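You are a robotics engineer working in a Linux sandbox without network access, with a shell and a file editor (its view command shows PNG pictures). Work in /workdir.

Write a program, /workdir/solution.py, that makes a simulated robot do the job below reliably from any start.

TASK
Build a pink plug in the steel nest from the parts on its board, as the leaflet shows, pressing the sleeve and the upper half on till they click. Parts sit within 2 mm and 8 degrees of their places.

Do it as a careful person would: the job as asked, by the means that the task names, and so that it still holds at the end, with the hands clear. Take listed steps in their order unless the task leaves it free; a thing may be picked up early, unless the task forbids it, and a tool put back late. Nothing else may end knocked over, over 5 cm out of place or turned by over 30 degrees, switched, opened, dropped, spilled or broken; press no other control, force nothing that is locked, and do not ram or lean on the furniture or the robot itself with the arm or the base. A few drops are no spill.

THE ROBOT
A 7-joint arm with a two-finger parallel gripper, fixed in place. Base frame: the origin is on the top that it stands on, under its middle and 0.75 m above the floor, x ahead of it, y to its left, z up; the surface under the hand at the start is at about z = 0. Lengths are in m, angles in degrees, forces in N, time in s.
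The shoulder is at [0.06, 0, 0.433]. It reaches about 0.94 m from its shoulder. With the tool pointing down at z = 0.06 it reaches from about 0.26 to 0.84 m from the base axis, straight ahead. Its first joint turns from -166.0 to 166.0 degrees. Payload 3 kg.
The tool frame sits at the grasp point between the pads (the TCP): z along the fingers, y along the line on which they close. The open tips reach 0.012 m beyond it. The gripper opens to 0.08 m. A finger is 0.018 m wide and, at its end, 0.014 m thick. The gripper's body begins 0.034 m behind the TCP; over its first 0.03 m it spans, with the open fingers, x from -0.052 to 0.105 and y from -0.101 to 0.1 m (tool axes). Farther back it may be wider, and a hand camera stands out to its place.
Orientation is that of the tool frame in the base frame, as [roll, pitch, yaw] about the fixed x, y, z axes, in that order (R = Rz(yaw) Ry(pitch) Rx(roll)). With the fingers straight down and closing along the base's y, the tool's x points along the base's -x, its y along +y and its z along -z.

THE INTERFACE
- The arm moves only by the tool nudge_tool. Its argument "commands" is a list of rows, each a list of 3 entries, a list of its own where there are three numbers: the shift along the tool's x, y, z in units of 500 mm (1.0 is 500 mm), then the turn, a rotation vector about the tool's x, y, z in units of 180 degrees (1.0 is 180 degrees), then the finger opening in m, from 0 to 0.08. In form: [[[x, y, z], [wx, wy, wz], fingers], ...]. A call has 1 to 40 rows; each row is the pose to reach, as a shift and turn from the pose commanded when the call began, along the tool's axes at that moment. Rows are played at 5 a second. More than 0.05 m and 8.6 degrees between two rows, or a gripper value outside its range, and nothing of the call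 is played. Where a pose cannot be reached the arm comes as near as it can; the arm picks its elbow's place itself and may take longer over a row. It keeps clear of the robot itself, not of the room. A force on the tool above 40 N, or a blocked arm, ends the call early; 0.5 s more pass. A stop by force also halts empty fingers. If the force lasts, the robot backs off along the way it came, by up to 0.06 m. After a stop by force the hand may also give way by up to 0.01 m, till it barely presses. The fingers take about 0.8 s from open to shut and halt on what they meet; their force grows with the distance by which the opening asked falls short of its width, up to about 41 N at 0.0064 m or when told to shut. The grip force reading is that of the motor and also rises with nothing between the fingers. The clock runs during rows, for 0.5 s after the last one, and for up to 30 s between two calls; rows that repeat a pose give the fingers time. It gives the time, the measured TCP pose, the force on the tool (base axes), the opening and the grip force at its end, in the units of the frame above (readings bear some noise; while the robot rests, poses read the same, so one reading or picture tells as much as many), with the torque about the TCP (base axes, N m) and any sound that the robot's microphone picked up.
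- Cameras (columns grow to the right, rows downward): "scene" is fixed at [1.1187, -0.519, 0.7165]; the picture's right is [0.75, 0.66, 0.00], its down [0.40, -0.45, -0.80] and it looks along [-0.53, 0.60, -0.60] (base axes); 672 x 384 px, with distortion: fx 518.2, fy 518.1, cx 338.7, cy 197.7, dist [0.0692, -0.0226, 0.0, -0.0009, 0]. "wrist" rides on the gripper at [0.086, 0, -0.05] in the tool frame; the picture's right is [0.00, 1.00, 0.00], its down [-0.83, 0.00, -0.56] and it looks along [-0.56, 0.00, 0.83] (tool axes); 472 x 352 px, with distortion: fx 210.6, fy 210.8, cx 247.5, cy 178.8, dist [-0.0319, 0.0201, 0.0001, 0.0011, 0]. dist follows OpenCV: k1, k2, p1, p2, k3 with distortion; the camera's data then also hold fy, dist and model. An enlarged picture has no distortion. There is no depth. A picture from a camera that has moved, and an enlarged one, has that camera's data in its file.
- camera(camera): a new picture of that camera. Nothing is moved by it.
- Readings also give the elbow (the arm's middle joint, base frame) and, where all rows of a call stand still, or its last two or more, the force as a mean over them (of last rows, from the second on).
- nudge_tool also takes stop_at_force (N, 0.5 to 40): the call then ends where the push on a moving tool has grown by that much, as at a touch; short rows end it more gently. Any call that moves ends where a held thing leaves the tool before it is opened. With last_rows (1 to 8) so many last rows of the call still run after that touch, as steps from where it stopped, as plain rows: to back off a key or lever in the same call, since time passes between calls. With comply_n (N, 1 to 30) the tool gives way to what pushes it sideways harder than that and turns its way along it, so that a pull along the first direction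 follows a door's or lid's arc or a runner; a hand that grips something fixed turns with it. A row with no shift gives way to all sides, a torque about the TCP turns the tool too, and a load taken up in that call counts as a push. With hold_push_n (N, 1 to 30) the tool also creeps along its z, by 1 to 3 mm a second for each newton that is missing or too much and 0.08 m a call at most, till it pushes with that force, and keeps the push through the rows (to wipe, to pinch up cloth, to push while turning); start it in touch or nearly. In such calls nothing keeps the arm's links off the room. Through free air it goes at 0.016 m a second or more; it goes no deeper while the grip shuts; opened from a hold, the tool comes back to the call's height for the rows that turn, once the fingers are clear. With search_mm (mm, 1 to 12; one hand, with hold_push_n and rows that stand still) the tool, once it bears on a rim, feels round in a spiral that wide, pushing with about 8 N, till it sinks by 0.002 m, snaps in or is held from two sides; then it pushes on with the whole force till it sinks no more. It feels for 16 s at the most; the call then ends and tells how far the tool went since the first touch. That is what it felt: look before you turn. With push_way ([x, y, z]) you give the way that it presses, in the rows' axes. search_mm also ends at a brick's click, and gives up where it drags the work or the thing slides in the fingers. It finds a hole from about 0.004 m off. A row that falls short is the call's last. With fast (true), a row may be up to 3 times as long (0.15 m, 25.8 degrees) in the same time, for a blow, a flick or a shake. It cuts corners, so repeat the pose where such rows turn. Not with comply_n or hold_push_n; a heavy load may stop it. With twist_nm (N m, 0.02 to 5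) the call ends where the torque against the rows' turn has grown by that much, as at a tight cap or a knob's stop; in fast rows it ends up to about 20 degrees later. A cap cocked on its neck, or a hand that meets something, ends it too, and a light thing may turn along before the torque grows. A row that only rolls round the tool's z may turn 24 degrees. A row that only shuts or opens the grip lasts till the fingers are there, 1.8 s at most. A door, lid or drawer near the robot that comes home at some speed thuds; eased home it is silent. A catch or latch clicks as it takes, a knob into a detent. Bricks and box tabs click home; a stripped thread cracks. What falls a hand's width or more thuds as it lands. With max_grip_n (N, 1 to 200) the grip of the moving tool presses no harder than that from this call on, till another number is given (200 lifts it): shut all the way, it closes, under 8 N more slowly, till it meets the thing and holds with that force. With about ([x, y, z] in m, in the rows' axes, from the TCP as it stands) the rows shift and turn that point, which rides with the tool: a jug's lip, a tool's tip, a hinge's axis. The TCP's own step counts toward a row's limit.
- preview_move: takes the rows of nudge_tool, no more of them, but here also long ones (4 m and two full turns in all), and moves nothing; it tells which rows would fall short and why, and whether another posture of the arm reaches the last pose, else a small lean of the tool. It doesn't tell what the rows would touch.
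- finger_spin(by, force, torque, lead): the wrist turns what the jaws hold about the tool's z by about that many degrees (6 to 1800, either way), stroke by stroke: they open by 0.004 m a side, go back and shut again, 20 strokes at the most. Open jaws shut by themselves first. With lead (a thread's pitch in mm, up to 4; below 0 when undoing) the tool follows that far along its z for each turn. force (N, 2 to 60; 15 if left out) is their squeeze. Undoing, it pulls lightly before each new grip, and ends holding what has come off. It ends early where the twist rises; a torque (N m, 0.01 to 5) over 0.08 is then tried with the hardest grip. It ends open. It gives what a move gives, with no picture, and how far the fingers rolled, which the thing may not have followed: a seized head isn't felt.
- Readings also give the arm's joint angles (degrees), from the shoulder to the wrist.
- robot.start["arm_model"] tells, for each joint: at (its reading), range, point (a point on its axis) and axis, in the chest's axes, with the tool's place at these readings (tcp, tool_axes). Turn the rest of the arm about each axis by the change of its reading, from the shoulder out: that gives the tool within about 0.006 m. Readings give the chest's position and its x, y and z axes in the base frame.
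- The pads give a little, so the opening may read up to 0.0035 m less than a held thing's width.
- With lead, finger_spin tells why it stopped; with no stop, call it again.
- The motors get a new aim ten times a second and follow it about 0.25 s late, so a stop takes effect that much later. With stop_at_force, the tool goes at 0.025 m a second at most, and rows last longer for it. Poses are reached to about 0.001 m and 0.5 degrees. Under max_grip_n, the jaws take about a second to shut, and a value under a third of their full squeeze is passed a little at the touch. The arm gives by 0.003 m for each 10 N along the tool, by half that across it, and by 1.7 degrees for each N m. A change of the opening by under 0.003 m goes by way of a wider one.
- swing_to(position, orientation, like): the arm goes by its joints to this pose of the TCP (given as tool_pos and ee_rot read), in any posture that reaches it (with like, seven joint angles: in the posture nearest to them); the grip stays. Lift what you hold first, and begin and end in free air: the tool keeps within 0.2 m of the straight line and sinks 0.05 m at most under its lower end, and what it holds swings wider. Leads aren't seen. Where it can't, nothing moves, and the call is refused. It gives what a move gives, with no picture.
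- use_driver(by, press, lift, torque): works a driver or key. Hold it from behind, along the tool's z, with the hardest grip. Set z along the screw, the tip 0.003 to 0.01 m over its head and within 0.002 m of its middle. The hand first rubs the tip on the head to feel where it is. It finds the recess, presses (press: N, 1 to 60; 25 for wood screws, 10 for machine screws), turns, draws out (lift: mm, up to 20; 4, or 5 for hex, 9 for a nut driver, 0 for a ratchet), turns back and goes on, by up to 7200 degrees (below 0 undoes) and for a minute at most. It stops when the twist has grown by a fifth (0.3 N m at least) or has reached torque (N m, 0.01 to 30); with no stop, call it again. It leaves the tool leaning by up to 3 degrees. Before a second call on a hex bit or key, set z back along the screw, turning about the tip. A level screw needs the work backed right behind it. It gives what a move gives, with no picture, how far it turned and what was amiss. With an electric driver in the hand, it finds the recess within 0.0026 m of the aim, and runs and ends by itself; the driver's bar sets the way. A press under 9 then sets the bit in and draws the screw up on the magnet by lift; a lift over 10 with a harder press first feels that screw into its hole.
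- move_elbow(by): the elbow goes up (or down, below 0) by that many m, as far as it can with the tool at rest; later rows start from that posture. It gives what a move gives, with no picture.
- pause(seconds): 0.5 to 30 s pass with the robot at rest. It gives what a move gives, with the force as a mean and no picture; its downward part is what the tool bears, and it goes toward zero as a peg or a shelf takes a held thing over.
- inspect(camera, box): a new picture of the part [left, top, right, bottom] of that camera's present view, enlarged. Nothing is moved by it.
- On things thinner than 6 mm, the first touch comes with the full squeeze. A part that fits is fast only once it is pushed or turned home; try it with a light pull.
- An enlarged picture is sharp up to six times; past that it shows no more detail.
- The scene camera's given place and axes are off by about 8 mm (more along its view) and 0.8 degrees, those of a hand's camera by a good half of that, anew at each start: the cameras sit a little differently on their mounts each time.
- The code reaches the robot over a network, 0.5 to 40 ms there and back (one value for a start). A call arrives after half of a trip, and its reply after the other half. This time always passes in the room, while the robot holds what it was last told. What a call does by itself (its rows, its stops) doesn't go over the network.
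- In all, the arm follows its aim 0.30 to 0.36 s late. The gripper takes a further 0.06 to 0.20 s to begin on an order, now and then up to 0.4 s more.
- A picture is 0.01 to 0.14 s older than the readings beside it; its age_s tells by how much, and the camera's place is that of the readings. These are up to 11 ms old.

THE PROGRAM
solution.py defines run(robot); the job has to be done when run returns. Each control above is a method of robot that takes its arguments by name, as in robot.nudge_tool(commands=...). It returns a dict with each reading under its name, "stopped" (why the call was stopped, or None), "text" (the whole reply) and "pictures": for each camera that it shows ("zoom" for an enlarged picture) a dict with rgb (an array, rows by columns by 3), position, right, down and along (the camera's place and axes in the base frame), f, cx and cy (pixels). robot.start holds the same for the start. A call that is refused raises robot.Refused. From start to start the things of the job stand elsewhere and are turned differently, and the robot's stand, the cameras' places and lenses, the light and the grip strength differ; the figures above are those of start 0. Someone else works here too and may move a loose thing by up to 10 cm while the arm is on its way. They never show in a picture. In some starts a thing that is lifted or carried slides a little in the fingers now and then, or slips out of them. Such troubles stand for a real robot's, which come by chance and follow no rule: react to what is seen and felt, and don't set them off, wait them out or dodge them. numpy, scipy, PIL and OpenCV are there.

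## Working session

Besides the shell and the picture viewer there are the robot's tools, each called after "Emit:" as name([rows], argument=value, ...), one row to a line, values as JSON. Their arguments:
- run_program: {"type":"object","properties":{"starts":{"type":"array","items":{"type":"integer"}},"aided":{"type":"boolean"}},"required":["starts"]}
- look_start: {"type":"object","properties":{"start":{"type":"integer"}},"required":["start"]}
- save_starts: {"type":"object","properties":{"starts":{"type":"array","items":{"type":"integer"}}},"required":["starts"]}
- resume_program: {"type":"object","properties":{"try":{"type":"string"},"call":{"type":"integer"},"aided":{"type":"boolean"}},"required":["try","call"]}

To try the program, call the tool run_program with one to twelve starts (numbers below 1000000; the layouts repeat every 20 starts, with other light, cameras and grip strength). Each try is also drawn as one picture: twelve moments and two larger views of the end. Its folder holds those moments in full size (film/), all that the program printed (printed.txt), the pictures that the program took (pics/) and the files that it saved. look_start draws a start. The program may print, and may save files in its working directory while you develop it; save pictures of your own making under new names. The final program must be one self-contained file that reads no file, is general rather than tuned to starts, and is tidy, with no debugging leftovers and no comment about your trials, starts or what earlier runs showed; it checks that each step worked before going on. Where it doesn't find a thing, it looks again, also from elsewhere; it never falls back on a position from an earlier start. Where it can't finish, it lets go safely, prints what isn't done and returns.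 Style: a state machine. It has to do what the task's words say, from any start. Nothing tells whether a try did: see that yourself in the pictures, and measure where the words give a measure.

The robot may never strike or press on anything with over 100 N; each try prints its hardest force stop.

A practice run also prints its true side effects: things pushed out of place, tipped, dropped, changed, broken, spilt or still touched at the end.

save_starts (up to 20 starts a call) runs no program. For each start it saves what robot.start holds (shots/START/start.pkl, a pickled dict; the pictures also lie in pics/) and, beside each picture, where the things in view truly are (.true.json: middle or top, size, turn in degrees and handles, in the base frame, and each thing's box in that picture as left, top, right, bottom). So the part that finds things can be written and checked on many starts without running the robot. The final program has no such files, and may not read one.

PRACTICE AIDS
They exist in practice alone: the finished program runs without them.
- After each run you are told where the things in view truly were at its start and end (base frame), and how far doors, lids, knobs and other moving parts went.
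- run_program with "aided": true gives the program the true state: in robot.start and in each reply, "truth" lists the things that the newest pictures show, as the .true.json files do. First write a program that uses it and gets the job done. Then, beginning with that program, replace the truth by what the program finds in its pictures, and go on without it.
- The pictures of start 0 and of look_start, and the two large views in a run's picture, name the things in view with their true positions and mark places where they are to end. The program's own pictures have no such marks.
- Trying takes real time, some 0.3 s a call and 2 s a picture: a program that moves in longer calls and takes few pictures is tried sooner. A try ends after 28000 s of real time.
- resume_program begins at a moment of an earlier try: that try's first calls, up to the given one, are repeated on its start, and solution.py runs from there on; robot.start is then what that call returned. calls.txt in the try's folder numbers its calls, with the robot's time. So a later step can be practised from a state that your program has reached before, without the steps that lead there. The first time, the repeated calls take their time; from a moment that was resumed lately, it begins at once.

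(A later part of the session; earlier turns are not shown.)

```bash
cd /workdir && ls && cat build.sh && cat src/a_geom.py src/b_models.py
```

```text
HP.pkl
__pycache__
build.sh
cal0.py
d003.npy
dev.py
fit5.pkl
lib0.py
m003.npy
m004.npy
m005.npy
m_scene0.png
m_scene1.png
mont.py
ortho.py
pics
pm.py
runs
shapefit.py
shots
solution.py
src
start0
t1.py
t2.py
t3.py
t4.py
t5.py
t6.py
t7.py
t8.py
tri.py
v.png
v2.png
v3.png
v4.png
#!/bin/bash
cd /workdir; out=solution.py; : > $out
for f in "$@"; do cat src/$f.py >> $out; echo >> $out; done
python3 -m py_compile $out
import cv2
import numpy as np
from scipy.spatial import ConvexHull
from scipy.spatial.transform import Rotation

# ---------------------------------------------------------------- poses (mm, degrees)


def pose(xyz=(0, 0, 0), rotvec=(0, 0, 0)):
    T = np.eye(4)
    T[:3, :3] = Rotation.from_rotvec(np.array(rotvec, float), degrees=True).as_matrix()
    T[:3, 3] = xyz
    return T


def flat(x=0.0, y=0.0, z=0.0, yaw=0.0):
    return pose((x, y, z), (0, 0, yaw))


def inv(T):
    return np.linalg.inv(T)


def move(T, points):
    return np.asarray(points, float) @ T[:3, :3].T + T[:3, 3]


def rotvec_of(T):
    return Rotation.from_matrix(T[:3, :3]).as_rotvec(degrees=True)


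def yaw_of(T):
    return np.degrees(np.arctan2(T[1, 0] - T[0, 1], T[0, 0] + T[1, 1]))


def tilt_of(T):
    return np.degrees(np.arccos(np.clip(T[2, 2], -1, 1)))


def unit(v):
    return v / np.maximum(np.linalg.norm(v, axis=-1, keepdims=True), 1e-12)


# ---------------------------------------------------------------- shapes made of convex pieces


class Shape:
    """A union of convex pieces, with points sampled along its outer edges."""

    def __init__(self, pieces, spacing=0.7):
        self.pieces = [np.array(p, float) for p in pieces]
        hulls = [ConvexHull(p) for p in self.pieces]
        planes = [np.unique(h.equations.round(6), axis=0) for h in hulls]
        self.first = np.cumsum([0] + [len(p) for p in planes[:-1]])
        self.planes = np.vstack(planes)
        self.corners = np.vstack(self.pieces)
        self.middle = (self.corners.min(0) + self.corners.max(0)) / 2
        rows = []
        for hull in hulls:
            for i, near in enumerate(hull.neighbors):
                for k, j in enumerate(near):
                    n1, n2 = hull.equations[i, :3], hull.equations[j, :3]
                    if j > i and n1 @ n2 < 0.9999:
                        a, b = hull.points[np.delete(hull.simplices[i], k)]
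                        count = int(round(np.linalg.norm(b - a) / spacing))
                        rows += [np.r_[a + (b - a) * (s + 0.5) / count, unit(b - a), n1, n2]
                                 for s in range(count)]
        p, d, n1, n2 = np.split(np.array(rows), 4, axis=1)
        over1 = unit(n2 - n1 * np.sum(n1 * n2, 1, keepdims=True))
        over2 = unit(n1 - n2 * np.sum(n1 * n2, 1, keepdims=True))
        seam = self.contains(p + 0.1 * over1 - 0.001 * n1) | self.contains(p + 0.1 * over2 - 0.001 * n2)
        self.point, self.along, self.n1, self.n2 = (v[~seam] for v in (p, d, n1, n2))
        self.sharp = np.sum(self.n1 * self.n2, 1) < 0.6

    def distance(self, points):
        """A lower bound of the points' distance from the shape, negative inside it."""
        side = points @ self.planes[:, :3].T + self.planes[:, 3]
        return np.maximum.reduceat(side, self.first, axis=1).min(1)

    def contains(self, points):
        return self.distance(points) < 0

    def hides(self, eye, points, grow=-0.05):
        """Tells for each point whether the shape lies between it and the eye."""
        start = self.planes[:, :3] @ eye + self.planes[:, 3] - grow
        rate = (points - eye) @ self.planes[:, :3].T
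        rate[rate == 0] = 1e-9
        cross = -start / rate
        enter = np.maximum.reduceat(np.where(rate < 0, cross, 0), self.first, axis=1)
        leave = np.minimum.reduceat(np.where(rate > 0, cross, 1), self.first, axis=1)
        return (enter < leave).any(1)

    def edges_seen_from(self, eye):
        """Indices of the edge points on the outline or on a crease."""
        sight = unit(eye - self.point)
        f1, f2 = np.sum(sight * self.n1, 1), np.sum(sight * self.n2, 1)
        index = np.flatnonzero(((f1 > 0) != (f2 > 0)) | (self.sharp & (f1 > 0)))
        return index[~self.hides(eye, self.point[index])]


def box(x0, x1, y0, y1, z0, z1):
    return [(x, y, z) for x in (x0, x1) for y in (y0, y1) for z in (z0, z1)]


def prism(corners, z0, z1):
    return [(x, y, z) for x, y in corners for z in (z0, z1)]


def ring(radius, count=24):
    angle = np.arange(count) * 2 * np.pi / count
    return radius * np.c_[np.cos(angle), np.sin(angle)]


def mirrored(pieces):
    return [np.array(p) * (s, 1, 1) for p in pieces for s in (1, -1)]

# ---------------------------------------------------------------- the kit and the hand
# Every part has y along the plug, from the cord to the blades, and z up as it lies in the open lower half.

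RIM = 7.92          # height of a plug half
POCKET_X = 6.32     # the pins lie this far to either side
NEST_FLOOR, POST_TOP = 21.75, 35.5
BOARD_THICK, STAND_HIGH = 9.0, 10.0
TIP = 12.25         # the finger tips reach this far beyond the TCP


def half_pieces():
    """What both plug halves have: floor, walls with blade slots and cord notch, and the screw boss."""
    outer = np.array([(12.3, 21.35), (13.3, 20.9), (13.66, 19.9), (13.66, -3.2), (13.2, -4.8), (10.1, -8.4),
                      (8.76, -11.2), (8.43, -14.15), (9.02, -16.6), (10.35, -19.0), (11.62, -20.25), (11.62, -21.35)])
    inner = np.array([(12.03, 20.12), (12.35, 19.98), (12.43, 19.65), (12.43, -3.03), (12.1, -4.2), (9.05, -7.73),
                      (7.56, -10.86), (7.18, -14.23), (7.87, -17.05), (9.36, -19.74), (9.7, -20.1), (9.7, -20.12)])
    spans = [slice(i, i + 2) for i in range(len(outer) - 1)]
    walls = [prism([*outer[s], *inner[s]], 0.85, RIM) for s in spans]
    walls += [prism([(7.26, 21.35), (7.26, 20.12), outer[0], inner[0]], 0.85, RIM),
              prism([(4.93, -21.35), (4.93, -20.12), outer[-1], inner[-1]], 0.85, RIM)]
    floor = [[(side * x, y, z) for edge, z in ((outer, 0.85), (inner, 0)) for x, y in edge[s] for side in (1, -1)]
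             for s in spans]
    return mirrored(walls) + floor + [
        box(-5.38, 5.38, 20.12, 21.35, 0.85, RIM), box(-8, 8, 20.12, 21.35, 0.85, 4.7),
        box(-6, 6, -21.35, -20.12, 0.85, 4.55), prism(ring(3.44) + (0, 1.53), 0.85, RIM),
        prism(ring(1.7, 12) + (0, 1.53), RIM, RIM + 0.02)]


def pocket_pieces():
    """The ribs and the two chamfered pin pockets of the lower half."""
    cheeks = [[(POCKET_X + side * x, y, z) for x, z in ((3.4, 0.85), (3.4, 3.3), (4.63, 4.67), (4.63, 0.85))
               for y in (6.42, 16.2)] for side in (1, -1)]
    back = [(POCKET_X + x, y, z) for y, z in ((7.6, 0.85), (7.6, 3.3), (6.42, 4.67), (6.42, 0.85)) for x in (-4.63, 4.63)]
    return mirrored(cheeks + [back, box(9.45, 12.5, 16.2, 17.4, 0.85, 7.04)]) + [
        box(-0.52, 0.52, -9.6, 20.12, 0.85, 7.35), box(-3.19, 3.19, 16.2, 17.4, 0.85, 7.04),
        box(-12.5, 12.5, 16.2, 17.4, 0.85, 4.72), box(-8.2, 8.2, -10.95, -9.8, 0.85, 5.2)]


def pin_pieces():
    blade = [(-6.34, 2.62), (-6.34, 9.02), (12.89, 9.02), (14.14, 8.5), (14.66, 7.25), (14.66, 4.39), (14.14, 3.14),
             (12.89, 2.62)]
    screw = (0, -10.25)
    return [box(-2.9, 2.9, -14.3, -6.34, 0, 6.55), [(x, y, z) for x in (-0.63, 0.63) for y, z in blade],
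            prism(ring(2.55, 16) + screw, 8.0, 9.0) + prism(ring(1.55, 16) + screw, 9.0, 9.65),
            prism(ring(1.27, 12) + screw, 6.55, 8.0),
            [(x, 10.6 + y, 5.82 + z) for x in (-0.65, 0.65) for y, z in ring(1.3, 10)]]


def sleeve_pieces():
    def turned(*profile):
        return [(x, y, z) for y, radius in profile for x, z in ring(radius)]
    return [turned((-11.5, 3.84), (-5.5, 4.88), (5.5, 4.88), (6.4, 4.2)), turned((6.4, 3.06), (9.8, 3.06)),
            box(-4.43, 4.43, 9.8, 11.5, -4.43, 4.43), turned((-11.52, 2.75), (-11.5, 2.75))]


def nest_pieces():
    def post(inside, outside):
        return [(inside, NEST_FLOOR), (inside, 31.3), (outside - 0.93 * np.sign(outside), POST_TOP),
                (outside, POST_TOP), (outside, NEST_FLOOR)]
    posts = [[(x, y, z) for x, z in post(14.26, 18.12) for y in (13.98, 24.25)],
             [(x, y, z) for y, z in post(20.36, 24.25) for x in (9.59, 14.26)],
             [(x, y, z) for x, z in post(12.13, 16.02) for y in (-27.34, -19.05)],
             [(x, y, z) for y, z in post(-23.38, -27.34) for x in (7.61, 12.13)]]
    plate = box(-51.9, 51.9, -41.85, 41.85, 0, 12.3) + box(-50.45, 50.45, -40.4, 40.4, 12.3, 13.77)
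    return [plate, box(-19.74, 19.74, -31.74, 27.75, 13.77, NEST_FLOOR), box(*LABEL, 13.77, 13.9)] + mirrored(posts)


def finger_pieces():
    """One finger, with its grooved pad's face at y = 0."""
    tip = [(8.8, 7.9), (7.55, 10.95), (4.5, TIP)]
    lower = [(x, 0, z) for x, z in tip + [(8.8, 5.83), (2.13, 5.83), (2.13, TIP)]]
    lower += [(x, 1.46, z) for x, z in tip + [(0, TIP), (0, 3.62), (8.8, 3.62)]]
    upper = [(x, 0, z) for x in (2.13, 8.8) for z in (-5.15, 1.41)] + [(x, 1.46, z) for x in (0, 8.8) for z in (-5.15, 3.62)]
    section = [(side * x, z) for x, z in tip + [(8.8, -5.15)] for side in (1, -1)]
    stem = [(side * x, y + out, z) for x, out, z in ((8.86, 0, -5.15), (10.43, 10.0, -22.6))
            for side in (1, -1) for y in (7.68, 15.34)]
    return mirrored([lower, upper]) + [[(x, y, z) for x, z in section for y in (1.46, 14.34)], stem]


LABEL = (-13.95, 13.95, -41.4, -32.9)
LOWER = Shape(half_pieces() + pocket_pieces())
UPPER = Shape(half_pieces() + [prism(ring(2.75, 16) + (0, 1.53), -0.02, 0)])
PIN = Shape(pin_pieces(), 0.5)
SLEEVE = Shape(sleeve_pieces(), 0.5)
NEST = Shape(nest_pieces(), 1.0)
FINGER = Shape(finger_pieces())
MOUNT = pose((86.2, 0, -50.6), (0, -34.22, 0)) @ flat(yaw=90)    # the hand camera in the tool frame
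FLIP = pose(rotvec=(0, 180, 0))
```

```bash
cd /workdir && cat src/c_fit.py src/d_arm.py
```

```text
# ---------------------------------------------------------------- pictures and edge fitting

EDGE_FLOOR, EDGE_HALF = 0.025, 0.08     # contrasts at which an edge begins to count, and counts half
READING_NOISE = (0.13, 0.13, 0.13, 0.03, 0.03, 0.03)


class Guess:
    """A pose to be fitted, and how far it may be off along and about its own axes (0 holds it fixed)."""

    def __init__(self, T, slack=(0, 0, 0, 0, 0, 0)):
        self.T = T.copy()
        self.prior = T.copy()
        self.slack = np.array(slack, float)


class View:
    """A picture with the camera pose that came with it."""

    def __init__(self, picture):
        self.rgb = picture["rgb"].astype(np.float32) / 255
        self.image = cv2.GaussianBlur(np.sqrt(self.rgb + 0.01), (0, 0), 0.7)
        self.size = np.array(self.rgb.shape[1::-1])
        self.focal = np.array([picture["f"], picture.get("fy", picture["f"])])
        self.centre = np.array([picture["cx"], picture["cy"]])
        self.dist = picture.get("dist", np.zeros(5))
        axes = np.array([picture["right"], picture["down"], picture["along"]]).T
        self.given = np.eye(4)
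        self.given[:3, :3] = Rotation.from_matrix(axes).as_matrix()
        self.given[:3, 3] = 1000 * np.array(picture["position"])
        self.jitter = Guess(np.eye(4), READING_NOISE)

    def camera(self, mount_error):
        return self.given @ mount_error @ self.jitter.T

    def tool(self, mount_error):
        return self.camera(mount_error) @ inv(MOUNT @ mount_error)

    def pixels(self, points):
        """Projects points given in the camera's frame."""
        depth = np.maximum(points[..., 2], 1.0)
        x, y = points[..., 0] / depth, points[..., 1] / depth
        k1, k2, p1, p2, k3 = self.dist
        r2 = np.minimum(x * x + y * y, 4.0)
        k = 1 + r2 * (k1 + r2 * (k2 + r2 * k3))
        bent = (x * k + 2 * p1 * x * y + p2 * (r2 + 2 * x * x), y * k + p1 * (r2 + 2 * y * y) + 2 * p2 * x * y)
        return np.stack(bent, -1) * self.focal + self.centre

    def shows(self, uv, margin=3):
        return ((uv > margin) & (uv < self.size - 1 - margin)).all(-1)

    def sample(self, image, uv):
        uv = uv.astype(np.float32)
        return cv2.remap(image, uv[..., 0], uv[..., 1], cv2.INTER_LINEAR, borderMode=cv2.BORDER_REPLICATE)

    def on_plane(self, image, plane, half, cell):
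        """Redraws the image on the x-y plane of a pose in the camera's frame; also tells which cells it covers."""
        ticks = np.arange(-half, half + 1) * cell
        points = move(plane, np.stack([*np.meshgrid(ticks, ticks), np.zeros((len(ticks),) * 2)], -1))
        uv = self.pixels(points)
        seen = self.shows(uv, 1) & (points[..., 2] > 10)
        if seen.any():
            image = cv2.GaussianBlur(image, (0, 0), max(0.3, 0.4 * cell * self.focal[0] / np.median(points[seen, 2])))
        return self.sample(image, uv), seen

    def edge_offsets(self, uv, normal, width):
        """For each point, the offset along its normal to the likeliest edge, and that edge's weight."""
        reach = int(2.5 * width) + 3
        steps = np.arange(-reach, reach + 1)
        line = uv[:, None] + steps[None, :, None] * normal[:, None]
        tangent = normal[:, None, ::-1] * (1, -1)
        profile = sum(self.sample(self.image, line + t * tangent) for t in (-1.5, 0, 1.5)) / 3
        slope = np.linalg.norm(profile[:, 2:] - profile[:, :-2], axis=2)
        left, mid, right = slope[:, :-2], slope[:, 1:-1], slope[:, 2:]
        peak = (mid > left) & (mid >= right) & (mid > EDGE_FLOOR)
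        offset = steps[2:-2] + 0.5 * (left - right) / np.minimum(left - 2 * mid + right, -1e-6)
        weight = peak * mid / (mid + EDGE_HALF) * np.exp(-0.5 * (offset / width) ** 2)
        rows, best = np.arange(len(uv)), weight.argmax(1)
        return np.where(weight[rows, best] > 0, offset[rows, best], 0), weight[rows, best]


class Sighting:
    """A shape in a view. Its pose is in the base frame, or in the tool's if it rides with the hand.
    Hiders are the shapes that may stand in front of it, with their poses in the base frame."""

    def __init__(self, view, shape, guess, in_hand=False, hiders=()):
        self.view, self.shape, self.guess, self.in_hand, self.hiders = view, shape, guess, in_hand, hiders
        self.point = self.along = np.zeros((0, 3))

    def frame(self, mount_error):
        """The frame of its pose, seen from the camera."""
        return inv(MOUNT @ mount_error if self.in_hand else self.view.camera(mount_error))

    def select(self, mount_error, clip=True):
        """Chooses the edge points that are in sight."""
        T = self.frame(mount_error) @ self.guess.T
        index = self.shape.edges_seen_from(inv(T)[:3, 3])
        points = move(T, self.shape.point[index])
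        keep = (points[:, 2] > 10) & (self.view.shows(self.view.pixels(points)) | (not clip))
        for shape, place in self.hiders:
            local = inv(place) @ self.view.camera(mount_error)
            keep[keep] = ~shape.hides(local[:3, 3], move(local, points[keep]), grow=0.15)
        self.point, self.along = self.shape.point[index[keep]], self.shape.along[index[keep]]

    def measure(self, mount_error, width_mm):
        """Edge offsets, their weights, and their derivatives by the shape's pose and by the camera's."""
        T = self.frame(mount_error) @ self.guess.T
        q = move(T, self.point)
        uv = self.view.pixels(q)
        tangent = self.view.pixels(q + 0.05 * self.along @ T[:3, :3].T) - uv
        normal = unit(tangent)[:, ::-1] * (1, -1)
        grad = np.stack([np.sum((self.view.pixels(q + 0.01 * e) - uv) * normal, 1) for e in np.eye(3)], 1) / 0.01
        scale = self.view.focal[0] / max(10.0, np.median(q[:, 2]))
        offset, weight = self.view.edge_offsets(uv, normal, max(0.9, width_mm * scale))
        weight *= np.minimum(1, np.linalg.norm(tangent, axis=1) / (0.025 * scale))
        local = grad @ T[:3, :3]
        by_pose = np.c_[local, np.radians(np.cross(self.point, local))]
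        by_camera = -np.c_[grad, np.radians(np.cross(q, grad))]
        return offset, weight, by_pose, by_camera

    def support(self, mount_error):
        """The share of the expected edge points that lie on an edge of the picture."""
        self.select(mount_error)
        if len(self.point) < 25:
            return 0.0
        return float(np.mean(self.measure(mount_error, 0.15)[1] > 0.15))


def fit(sightings, mount, widths=(0.8, 0.5, 0.3, 0.15), jitter=False):
    """Moves the guesses until the shapes' edges meet those of the pictures. The mount error is a guess too;
    with jitter, each view's own pose may give by the noise of its reading."""
    guesses = [mount] + [s.guess for s in sightings] + [s.view.jitter for s in sightings if jitter]
    guesses = list({id(g): g for g in guesses}.values())
    columns = {id(g): 6 * i + np.arange(6) for i, g in enumerate(guesses)}
    slack = np.concatenate([g.slack for g in guesses])
    free = slack > 0
    pull = 1 / slack[free] ** 2
    for width in widths:
        for s in sightings:
            s.select(mount.T)
        for _ in range(3):
            H, b = np.zeros((len(slack), len(slack))), np.zeros(len(slack))
            for s in sightings:
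                if len(s.point) < 5:
                    continue
                offset, weight, by_pose, by_camera = s.measure(mount.T, width)
                J = np.zeros((len(offset), len(slack)))
                J[:, columns[id(mount)]], J[:, columns[id(s.guess)]] = by_camera, by_pose
                if jitter and not s.in_hand:
                    J[:, columns[id(s.view.jitter)]] = by_camera
                weight = weight * 0.1 * min(1, 0.3 / width) ** 2
                H += J.T @ (J * weight[:, None])
                b += J.T @ (weight * offset)
            drift = [inv(g.prior) @ g.T for g in guesses]
            drift = np.concatenate([np.r_[d[:3, 3], rotvec_of(d)] for d in drift])
            step = np.zeros(len(slack))
            step[free] = np.linalg.solve(H[np.ix_(free, free)] + np.diag(pull), b[free] - pull * drift[free])
            for g, d in zip(guesses, step.reshape(-1, 6)):
                g.T = g.T @ pose(d[:3], d[3:])


def slide(sighting, mount_error, trials, plane, reach, cell):
    """Slides the shape, from each trial pose, over a plane through its middle, by up to reach either way.
    Returns the score and the pose of each trial's best match, the best first."""
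    view, shape = sighting.view, sighting.shape
    plane_seen = sighting.frame(mount_error) @ plane
    eye = inv(plane_seen)[:3, 3]

    def cast(points):
        return (eye + (points - eye) * eye[2] / (eye[2] - points[:, 2:]))[:, :2] / cell

    stencils = []
    for T in trials:
        trial = Sighting(view, shape, Guess(T), sighting.in_hand, sighting.hiders)
        trial.select(mount_error, clip=False)
        if len(trial.point) >= 25:
            spots = cast(move(inv(plane) @ T, trial.point))
            ahead = cast(move(inv(plane) @ T, trial.point + 0.05 * trial.along)) - spots
            stencils.append((T, spots, 2 * np.arctan2(ahead[:, 1], ahead[:, 0])))
    if not stencils:
        return []
    radius = min(250, int(max(np.abs(spots).max() for _, spots, _ in stencils)) + 2)
    steps = int(reach / cell)
    image, seen = view.on_plane(view.image, plane_seen, radius + steps, cell)
    gx, gy = cv2.Scharr(image, -1, 1, 0) / 16, cv2.Scharr(image, -1, 0, 1) / 16
    field = np.dstack([np.sum(gy * gy - gx * gx, 2), np.sum(-2 * gx * gy, 2)])
    strength = np.sqrt(np.linalg.norm(field, axis=2, keepdims=True)) + 1e-6
    field = cv2.GaussianBlur(field * seen[..., None] / (strength * (strength + EDGE_HALF)), (0, 0), 0.8)
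    found = []
    for T, spots, angle in stencils:
        stencil = np.zeros((2 * radius + 1, 2 * radius + 1, 2), np.float32)
        cols, rows = np.clip(np.round(spots).astype(int) + radius, 0, 2 * radius).T
        np.add.at(stencil, (rows, cols), np.c_[np.cos(angle), np.sin(angle)] / len(angle))
        _, score, _, (col, row) = cv2.minMaxLoc(cv2.matchTemplate(field.astype(np.float32), stencil, cv2.TM_CCORR))
        found.append((score, plane @ flat((col - steps) * cell, (row - steps) * cell) @ inv(plane) @ T))
    return sorted(found, key=lambda f: -f[0])


def board_candidates(view, cell=4.0):
    """Where a wooden board with a steel plate in its middle may lie on the dark cloth; the likeliest first."""
    middle, half, radius = flat(350, 0, BOARD_THICK), int(850 / cell), int(215 / cell)
    red, green, blue = np.moveaxis(view.rgb + 0.02, 2, 0)
    total = red + green + blue
    wood = np.clip((green - blue) / total, -0.02, 0.09) - 1.5 * np.clip((red - green) / total - 0.12, 0, 0.06)
    image, seen = view.on_plane(wood.astype(np.float32), inv(view.given) @ middle, half, cell)
    seen = seen.astype(np.float32)
    image *= seen
    x, y = np.meshgrid(*[np.arange(-radius, radius + 1) * cell] * 2)
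    found = []
    for yaw in range(-90, 90, 5):
        u, v = np.abs(move(flat(yaw=-yaw), np.dstack([x, y, 0 * x]))[..., :2]).transpose(2, 0, 1)
        area = ((u < 185) & (v < 100)).astype(np.float32)
        board = ((u < 160) & (v < 75) & ((u > 52) | (v > 42))).astype(np.float32)
        n, nb, s, ss, sb = (cv2.matchTemplate(a, b, cv2.TM_CCORR) for a, b in (
            (seen, area), (seen, board), (image, area), (image * image, area), (image, board)))
        n = np.maximum(n, 1)
        spread = np.maximum(ss - s * s / n, 1e-4 * n) * np.maximum(nb - nb * nb / n, 1)
        score = (sb - s * nb / n) / np.sqrt(spread) * n / area.sum()
        _, best, _, (col, row) = cv2.minMaxLoc(score)
        found.append((best, middle @ flat((col + radius - half) * cell, (row + radius - half) * cell, 0, yaw)))
    return distinct(sorted(found, key=lambda f: -f[0]), 60)


def distinct(found, apart):
    """Drops the (score, pose) pairs that lie near one that comes earlier in the list."""
    kept = []
    for score, T in found:
        if all(np.linalg.norm(T[:3, 3] - other[:3, 3]) > apart for _, other in kept):
            kept.append((score, T))
    return kept

# ---------------------------------------------------------------- the arm and its hand camera


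class Trouble(Exception):
    """A step did not work."""


class Arm:
    """Moves the tool to poses in the base frame and takes enlarged pictures with the hand camera."""

    def __init__(self, robot):
        self.robot = robot
        self.lens = View(robot.start["pictures"]["wrist"])
        self.mount = Guess(np.eye(4), (5, 5, 5, 0.6, 0.6, 0.6))
        self.opening = 80.0
        self.offsets = []
        self.read(robot.start)
        self.aim, self.doubt = self.T, 0.1

    def read(self, reply):
        self.reading = pose(1000 * np.array(reply["tool_pos"]))
        self.reading[:3, :3] = Rotation.from_euler("xyz", reply["ee_rot"], degrees=True).as_matrix()
        self.gap = 1000 * reply["finger_gap"]
        self.force = np.array(reply.get("mean force", reply["ft_force"]))
        self.reply = reply
        if 'heard' in reply: print('HEARD', reply['heard'], reply['t'])

    @property
    def T(self):
        """The tool's pose, in the frame that the hand camera's places are given in."""
        return pose(np.mean(self.offsets[-12:], 0) if self.offsets else (0, 0, 0)) @ self.reading

    @property
    def M(self):
        return self.mount.T

    def rows(self, poses):
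        steps = [inv(self.aim) @ T for T in poses]
        return [[list(T[:3, 3] / 500), list(rotvec_of(T) / 180), self.opening / 1000] for T in steps]

    def play(self, poses, **options):
        """Plays rows. The arm lands within a millimetre of its aim, so the aim is filtered from the readings."""
        way = inv(self.aim) @ poses[-1]
        self.read(self.robot.nudge_tool(commands=self.rows(poses), **options))
        self.aim = poses[-1].copy()
        self.doubt += 1e-4 * (way[:3, 3] @ way[:3, 3] + np.sum(rotvec_of(way) ** 2)) + 0.003
        miss = inv(self.aim) @ self.T
        if self.reply["stopped"]:
            self.aim, self.doubt = self.T, 0.1
        elif np.linalg.norm(self.force) < 1.5:
            gain = self.doubt / (self.doubt + 0.1)
            self.aim = self.aim @ pose(gain * miss[:3, 3], gain * rotvec_of(miss))
            self.doubt *= 1 - gain

    def go(self, *targets, step=30.0, still=1, **options):
        poses = [self.aim]
        for target in targets:
            poses += between(poses[-1], target, step)
        self.play(poses[1:] + poses[-1:] * still, **options)

    def settle(self, target, slack):
        """Comes down on the target again and again, till the tool rests within the slack along its own axes."""
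        for attempt in range(14):
            side = move(flat(yaw=137 * attempt), (1.5, 0, 0))
            self.play([target @ pose(side + (0, 0, -3), side), target @ flat(z=-1), target, target])
            if (np.abs(inv(target) @ self.T)[:3, 3] < slack).all():
                break
        print('  settle', attempt + 1, (inv(target) @ self.T)[:3, 3].round(2))

    def grip(self, opening, **options):
        self.opening = float(opening)
        self.play([self.aim] * 3, **options)

    def look(self, point, radius):
        """An enlarged picture of the ball with this radius round the point."""
        seen = move(inv(self.T @ MOUNT @ self.M), point)
        size = self.lens.size
        half = size / 2 * np.clip(2 * radius * self.lens.focal[0] / max(seen[2], 1) / size[1], 1 / 6, 0.98)
        middle = np.clip(self.lens.pixels(seen), half, size - half)
        box = [int(round(v)) for v in (*(middle - half), *(middle + half))]
        view = View(self.robot.inspect(camera="wrist", box=box)["pictures"]["zoom"])
        self.offsets.append((view.given @ inv(MOUNT))[:3, 3] - self.reading[:3, 3])
        return view


def between(start, end, step):
    """Poses on the straight way to the end, near enough to each other to be rows."""
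    shift, turn = end[:3, 3] - start[:3, 3], rotvec_of(end @ inv(start))
    count = int(np.ceil(max(np.linalg.norm(shift) / step, np.linalg.norm(turn) / 8, 1)))
    return [pose(start[:3, 3] + s * shift, s * turn) @ pose(-start[:3, 3]) @ start for s in np.arange(1, count + 1) / count]
```

```bash
cd /workdir && cat src/x_exp.py; cat src/x_small.py; ls runs
```

```text
import pickle,builtins
LOG=open('log.txt','w')
say=builtins.print
def print(*a): say(*a,file=LOG,flush=True)
NAMES=('lower plug half','terminal pin','cord sleeve','upper plug half','steel plug nest','plug work board')
class Spy:
    def __init__(s,r): s.r=r; s.start=r.start; s.Refused=r.Refused; s.n=0; s.known={}; s.see(r.start,'start')
    def see(s,rep,name):
        for t in rep.get('truth',[]):
            if t['name'] in NAMES:
                key=(t['name'],tuple(t['centre']),t['yaw'],t['tilt'])
                if key not in s.known: s.known[key]=1; print('   TRUTH',s.n,rep.get('t'),key)
        if rep.get('stopped') and 'as much as was asked' not in rep['stopped']: print('   STOP',s.n,rep['stopped'])
    def __getattr__(s,name):
        def f(**k):
            rep=getattr(s.r,name)(**k); s.n+=1; s.see(rep,name); return rep
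        return f
np.set_printoptions(suppress=True,linewidth=200)
def show(T): return np.round(np.r_[T[:3,3],rotvec_of(T)],2)
N=[0]
def overlay(name,sights,mount,scale=2):
    v=sights[0].view
    im=cv2.resize((v.rgb[:,:,::-1]*255).astype(np.uint8),None,fx=scale,fy=scale,interpolation=cv2.INTER_CUBIC)
    for s in sights:
        s.select(mount)
        if len(s.point)<5: continue
        uv=v.pixels(move(s.frame(mount)@s.guess.T,s.point))
        off,w,_,_=s.measure(mount,0.15)
        for p,k in zip(uv,w):
            cv2.circle(im,tuple(((p+0.5)*scale*16-8).astype(int)),18,(0,255,0) if k>0.15 else (255,0,0),-1,cv2.LINE_AA,4)
    N[0]+=1
    cv2.putText(im,f'{N[0]} {name}',(5,25),0,0.8,(0,0,255),2)
    cv2.imwrite(f'o{N[0]:03d}_{name}.jpg',im)
DOWN=FLIP
def finger_poses(gap): return [flat(0,s*gap/2,0,90-90*s) for s in (1,-1)]
def facing(T,shape,eye):
    c=move(T,shape.middle); z=unit(eye-c); x=unit(np.cross(z,(0.3,0.9,0.1)))
    P=pose(c); P[:3,:3]=np.c_[x,np.cross(z,x),z]; return P
def level(T,shape): return pose(move(T,shape.middle))
def spun(T,shape,yaws):
    c=level(T,shape); return [c@flat(yaw=y)@inv(c)@T for y in yaws]
class Job:
    def __init__(s,robot):
        s.robot=robot; s.arm=Arm(robot)
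    def fingers(s,view):
        return [(FINGER,view.tool(s.arm.M)@F) for F in finger_poses(s.arm.gap)]
    def find(s):
        a=s.arm
        c=sorted(board_candidates(View(s.robot.start['pictures']['scene']))[:1],key=lambda f:-f[0])
        B=c[0][1]; az=np.degrees(np.arctan2(B[1,3],B[0,3]))
        yaw=az+(yaw_of(B)-az+90)%180-90
        B=flat(*B[:3,3],yaw)
        up=a.T; up[2,3]=max(up[2,3],305)
        a.go(up,B@flat(0,0,296)@DOWN,still=2)
        v=a.look(B[:3,3],100)
        sg=Sighting(v,NEST,Guess(B))
        f=slide(sg,a.M,spun(B,NEST,[y+k for y in range(-8,9,2) for k in (0,180)]),B@flat(z=14),50,1.0)
        print([(round(x,2),round(yaw_of(T))) for x,T in f[:4]])
        s.nest=Guess(f[0][1],(5,5,3,0.2,0.2,3)); sg.guess=s.nest
        fit([sg],Guess(a.M),(2,1,0.5)); print('nest',show(s.nest.T),sg.support(a.M)); overlay('nest',[sg],a.M)
        sights=[sg]
        a.opening=30
        for yaw in (0,-90,90):
            if yaw==90: a.go(s.nest.T@flat(0,0,80,0)@DOWN,still=0)
            a.go(s.nest.T@flat(0,0,80,yaw)@flat(20)@DOWN,still=2)
            if yaw==0:
                v=a.look(move(a.T,(0,0,0)),28)
                fs=[Sighting(v,FINGER,Guess(F),True,[(FINGER,v.tool(a.M)@G)]) for F,G in zip(finger_poses(a.gap),finger_poses(a.gap)[::-1])]
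                PAIR=Shape([move(F,p) for F in finger_poses(a.gap) for p in FINGER.pieces])
                sg=Sighting(v,PAIR,Guess(np.eye(4)),True)
                f=slide(sg,a.M,[np.eye(4)],facing(np.eye(4),PAIR,MOUNT[:3,3]),14,0.3)
                print('fingers',f[0][0],show(f[0][1]))
                a.mount.T=inv(MOUNT)@inv(f[0][1])@MOUNT@a.M
                fit([sg],a.mount,(1.2,0.8,0.5,0.3,0.15)); print('mount',show(a.M),sg.support(a.M)); overlay('fing',[sg],a.M)
                sights.append(sg)
            v=a.look(move(s.nest.T,(0,0,25)),40)
            sg=Sighting(v,NEST,s.nest,hiders=s.fingers(v))
            f=slide(sg,a.M,spun(s.nest.T,NEST,(-1.5,0,1.5)),s.nest.T@flat(z=25),12,0.5)
            g=Guess(f[0][1],(2,2,2,0.3,0.3,1)); fit([Sighting(v,NEST,g,hiders=sg.hiders)],Guess(a.M),(1,0.5,0.3))
            cam=v.given@a.M
            v.jitter.T=inv(cam)@s.nest.T@inv(g.T)@cam
            sights.append(sg)
            s.nest.prior=s.nest.T.copy()
            fit(sights[1:],a.mount,(0.5,0.3,0.15),jitter=True)
            print(yaw,round(f[0][0],2),'mount',show(a.M),'nest',show(s.nest.T),round(sg.support(a.M),2)); overlay('nest',[sg],a.M)
        print([show(x.view.jitter.T) for x in sights])
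    def locate(s,name,shape,T,reach):
        a=s.arm
        v=a.look(move(T,shape.middle),24+reach)
        sg=Sighting(v,shape,Guess(T),hiders=s.fingers(v))
        if reach:
            f=slide(sg,a.M,spun(T,shape,range(-9,10,3)),level(T,shape),reach,0.4); T=f[0][1]
        sg.guess=Guess(T,(2,2,0.2,0,0,3)); fit([sg],Guess(a.M)); overlay(name,[sg],a.M)
        print(name,'at',show(inv(s.nest.T)@sg.guess.T),round(sg.support(a.M),2))
        if sg.support(a.M)<0.55: raise Trouble('no '+name)
        return sg.guess.T
    def pick(s,name,shape,home,grasp,width,force,turn=np.eye(4)):
        a=s.arm
        T=s.nest.T@home
        a.opening=width+10
        G=T@grasp
        high=lambda P,z=80: pose((0,0,z-P[2,3]))@P
        a.go(high(a.T),high(G),pose((0,0,25))@G,still=2)
        T=s.locate(name,shape,T,8)
        a.go(pose((0,0,8))@T@grasp,step=10,still=2)
        T=s.locate(name,shape,T,0)
        a.go(T@grasp@flat(z=-3),step=4,still=0); a.settle(T@grasp,(0.5,0.6,0.3))
        print(' pre',show(inv(T@grasp)@a.T),a.force)
        a.grip(0,max_grip_n=force); print(' grip',a.gap,a.reply['gripper_force'],a.force)
        held=inv(a.T)@T
        a.go(pose((0,0,10))@a.T,step=4,still=0)
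        a.go(high(a.T),still=2); print(' lifted',a.gap,a.reply['gripper_force'],a.force)
        v=a.look(move(a.T@held,shape.middle),24)
        sg=Sighting(v,shape,Guess(held,(1,1,1,3,3,3)),True,s.fingers(v)); fit([sg],Guess(a.M)); overlay(name+'_held',[sg],a.M)
        print(' held',show(inv(held)@sg.guess.T),round(sg.support(a.M),2))
        s.held=sg.guess.T
        if a.gap<width-4 or sg.support(a.M)<0.55: raise Trouble('not held '+name)
    def align(s,name,shape,tshape,target,seat,lift,hiders=(),slack=(0.4,0.4,0.7)):
        a=s.arm
        for i in range(4):
            v=a.look(move(a.T@s.held,shape.middle)-(0,0,lift/2),26+lift/3)
            sg=Sighting(v,shape,Guess(s.held,(0.5,0.5,0.5,1,1,1)),True,s.fingers(v)+list(hiders))
            st=Sighting(v,tshape,Guess(target,(1,1,0.2,0,0,1)),False,s.fingers(v)+[(shape,v.tool(a.M)@s.held)]+list(hiders))
            fit([sg,st],Guess(a.M)); s.held=sg.guess.T
            P=v.tool(a.M)@s.held; W=pose((0,0,lift))@st.guess.T@seat
            E=inv(W)@P
            print(' align',lift,show(E),round(sg.support(a.M),2),round(st.support(a.M),2),'held',show(s.held),'F',a.force); overlay(name+'_al',[sg,st],a.M)
            if a.gap<15 or sg.support(a.M)<0.55: raise Trouble('lost '+name)
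            if (np.abs(inv(a.T)@W@inv(P)@a.T)[:3,3]<np.array(slack)+0.05).all() and np.linalg.norm(rotvec_of(E))<1: break
            a.settle(W@inv(P)@a.T,slack)
        return E
    def descend(s,depth,step,limit):
        a=s.arm; z=a.T[2,3]
        a.go(pose((0,0,-depth))@a.T,step=step,still=2,stop_at_force=limit)
        print(' down',a.reply.get('heard'),depth,round(z-a.T[2,3],2),a.force,bool(a.reply['stopped']))
    def carry(s,W,lift):
        a=s.arm; G=W@inv(s.held)
        a.go(pose((0,0,80-G[2,3]))@G,pose((0,0,lift))@G,still=2)
    def release(s,width):
        a=s.arm
        a.grip(width+6); a.go(pose((0,0,10))@a.T,step=5,still=0); a.go(pose((0,0,15))@a.T,still=2)

KEYS=['stopped', 'text', 't', 'tool_pos', 'ee_rot', 'ft_force', 'moment', 'finger_gap', 'gripper_force', 'joint angles', 'elbow', 'chest position', 'chest axes', 'pictures','mean force',"joints allow a turn about the tool's z of"]
def run(robot):
    robot=Spy(robot)
    try: flow(robot); say('done')
    except Trouble as e:
        say('trouble',e); print('TROUBLE',e)
        robot.nudge_tool(commands=[[[0,0,-0.06*k],[0,0,0],0.03] for k in (1,2,3,3)])
        for c in ('wrist','scene'): cv2.imwrite(c+'.png',robot.camera(camera=c)['pictures'][c]['rgb'][:,:,::-1])
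def flow(robot):
    j=Job(robot); a=j.arm
    j.find()
    seat=flat(0,-1.52,NEST_FLOOR)
    j.pick('low',LOWER,flat(-115,-26.4,10),flat(0,4,1.5+TIP,90)@DOWN,27.3,20)
    j.carry(j.nest.T@seat,17); j.align('low',LOWER,NEST,j.nest.T,seat,17)
    j.descend(14,2,5); j.descend(4,0.5,3); j.release(27.3)
    L=j.locate('low',LOWER,j.nest.T@seat,0)
    NH=[(NEST,j.nest.T)]
    for x,side in ((96,1),(138,-1)):
        j.pick('pin',PIN,flat(x,-34.9,10),flat(0,0.2,4.5+TIP,0)@DOWN,29,15)
        seat=flat(side*POCKET_X,22.2,2.1)
        j.carry(L@seat,7); j.align('pin',PIN,LOWER,L,seat,7 if side<0 else 5,NH,(0.15,0.4,0.7))
        j.descend(8,0.4,2.5); j.release(29)
        j.locate('pin',PIN,L@seat,0)
    j.pick('slv',SLEEVE,flat(115,34.1,14.75),flat(0,0,1.8+TIP,0)@DOWN,23,15)
    seat=flat(0,-28.8,RIM)
    j.carry(L@seat,8); j.align('slv',SLEEVE,LOWER,L,seat,8,NH,(0.4,0.3,0.7))
    j.descend(5,1,3)
    def press(P,limit,n=30):
        for k in range(n):
            a.play([pose((0,0,-1))@a.aim]*3)
            print('  press',round((a.T@j.held)[2,3]-P[2,3],2),a.force[2],a.reply.get('heard'),a.reply['stopped'])
            if a.reply.get('heard') or a.force[2]>limit: break
    press(L@seat,15)
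    j.release(23)
    j.locate('slv',SLEEVE,L@seat,0)
    j.pick('up',UPPER,flat(-115,38.4,10+RIM)@FLIP,FLIP@flat(0,4,-RIM+1.5+TIP,90)@DOWN,27.3,20)
    seat=flat(0,0,2*RIM)@FLIP
    j.carry(L@seat,9); j.align('up',UPPER,NEST,j.nest.T,inv(j.nest.T)@L@seat,9,NH[:0],(0.3,0.3,0.7))
    j.descend(5,1,3)
    press(L@seat,3)
    j.release(27.3)
    U=j.locate('up',UPPER,L@seat,0)
    a.grip(0); j.held=flat(0,0,TIP)
    a.go(L@flat(0,0,2*RIM+TIP+3,90)@DOWN,step=10)
    press(L@seat,8)
    a.go(pose((0,0,30))@a.T,still=2)
    U=j.locate('up',UPPER,L@seat,0)
np.set_printoptions(suppress=True,linewidth=250)
def run(robot):
    a=Arm(robot); f=open('log.txt','w')
    a.go(flat(460,70,310)@FLIP,flat(460,70,90)@FLIP,still=3)
    T0=a.T; C=np.zeros(3)
    def seq(tag,calls,**kw):
        nonlocal C; out=[]
        for path in calls:
            a.read(robot.nudge_tool(commands=[[list(np.array(p)*(-1,1,-1)/500),[0,0,0],0.08] for p in path],**kw)); C=C+path[-1]
            out.append(a.T[:3,3]-T0[:3,3]-C)
        print(tag,file=f); print(np.array(out).T.round(1),file=f,flush=True)
    Z=(0,0,0)
    seq('still',[[Z]*3]*6)
    seq('tiny',[[(0.1*s,0,0)]*3 for s in (1,-1)*10])
    seq('still',[[Z]*3]*4)
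    seq('big',[[(0,0,30*s)]*3 for s in (1,-1)*8])
    seq('big long still',[[(0,0,30*s)]*12 for s in (1,-1)*6])
    seq('hop',[[(0,0,3),(0,0,1),Z,Z]]*16)
    seq('down1',[[(0,0,-1)]*3]*16)
    seq('slow',[[(0,0,0.4*k*s) for k in range(1,13)]+[(0,0,4.8*s)] for s in (1,-1)*6])
    seq('slow stop',[[(0,0,0.4*k*s) for k in range(1,13)]+[(0,0,4.8*s)] for s in (1,-1)*6],stop_at_force=8)
    seq('comply',[[(0,0,0.4*k*s) for k in range(1,13)]+[(0,0,4.8*s)] for s in (1,-1)*6],comply_n=5)
    seq('one row',[[(0.1*s,0,0)] for s in (1,-1)*8])
002_start0
003_start0
004_start0
005_start11
006_start0
007_start0
008_start0
009_start0
010_start0
011_start0
011_start1
012_start0
013_start12
013_start13
013_start2
013_start3
013_start4
013_start5
013_start6
013_start7
013_start8
013_start9
014_start0
015_start6
015_start8
016_start6
016_start7
```

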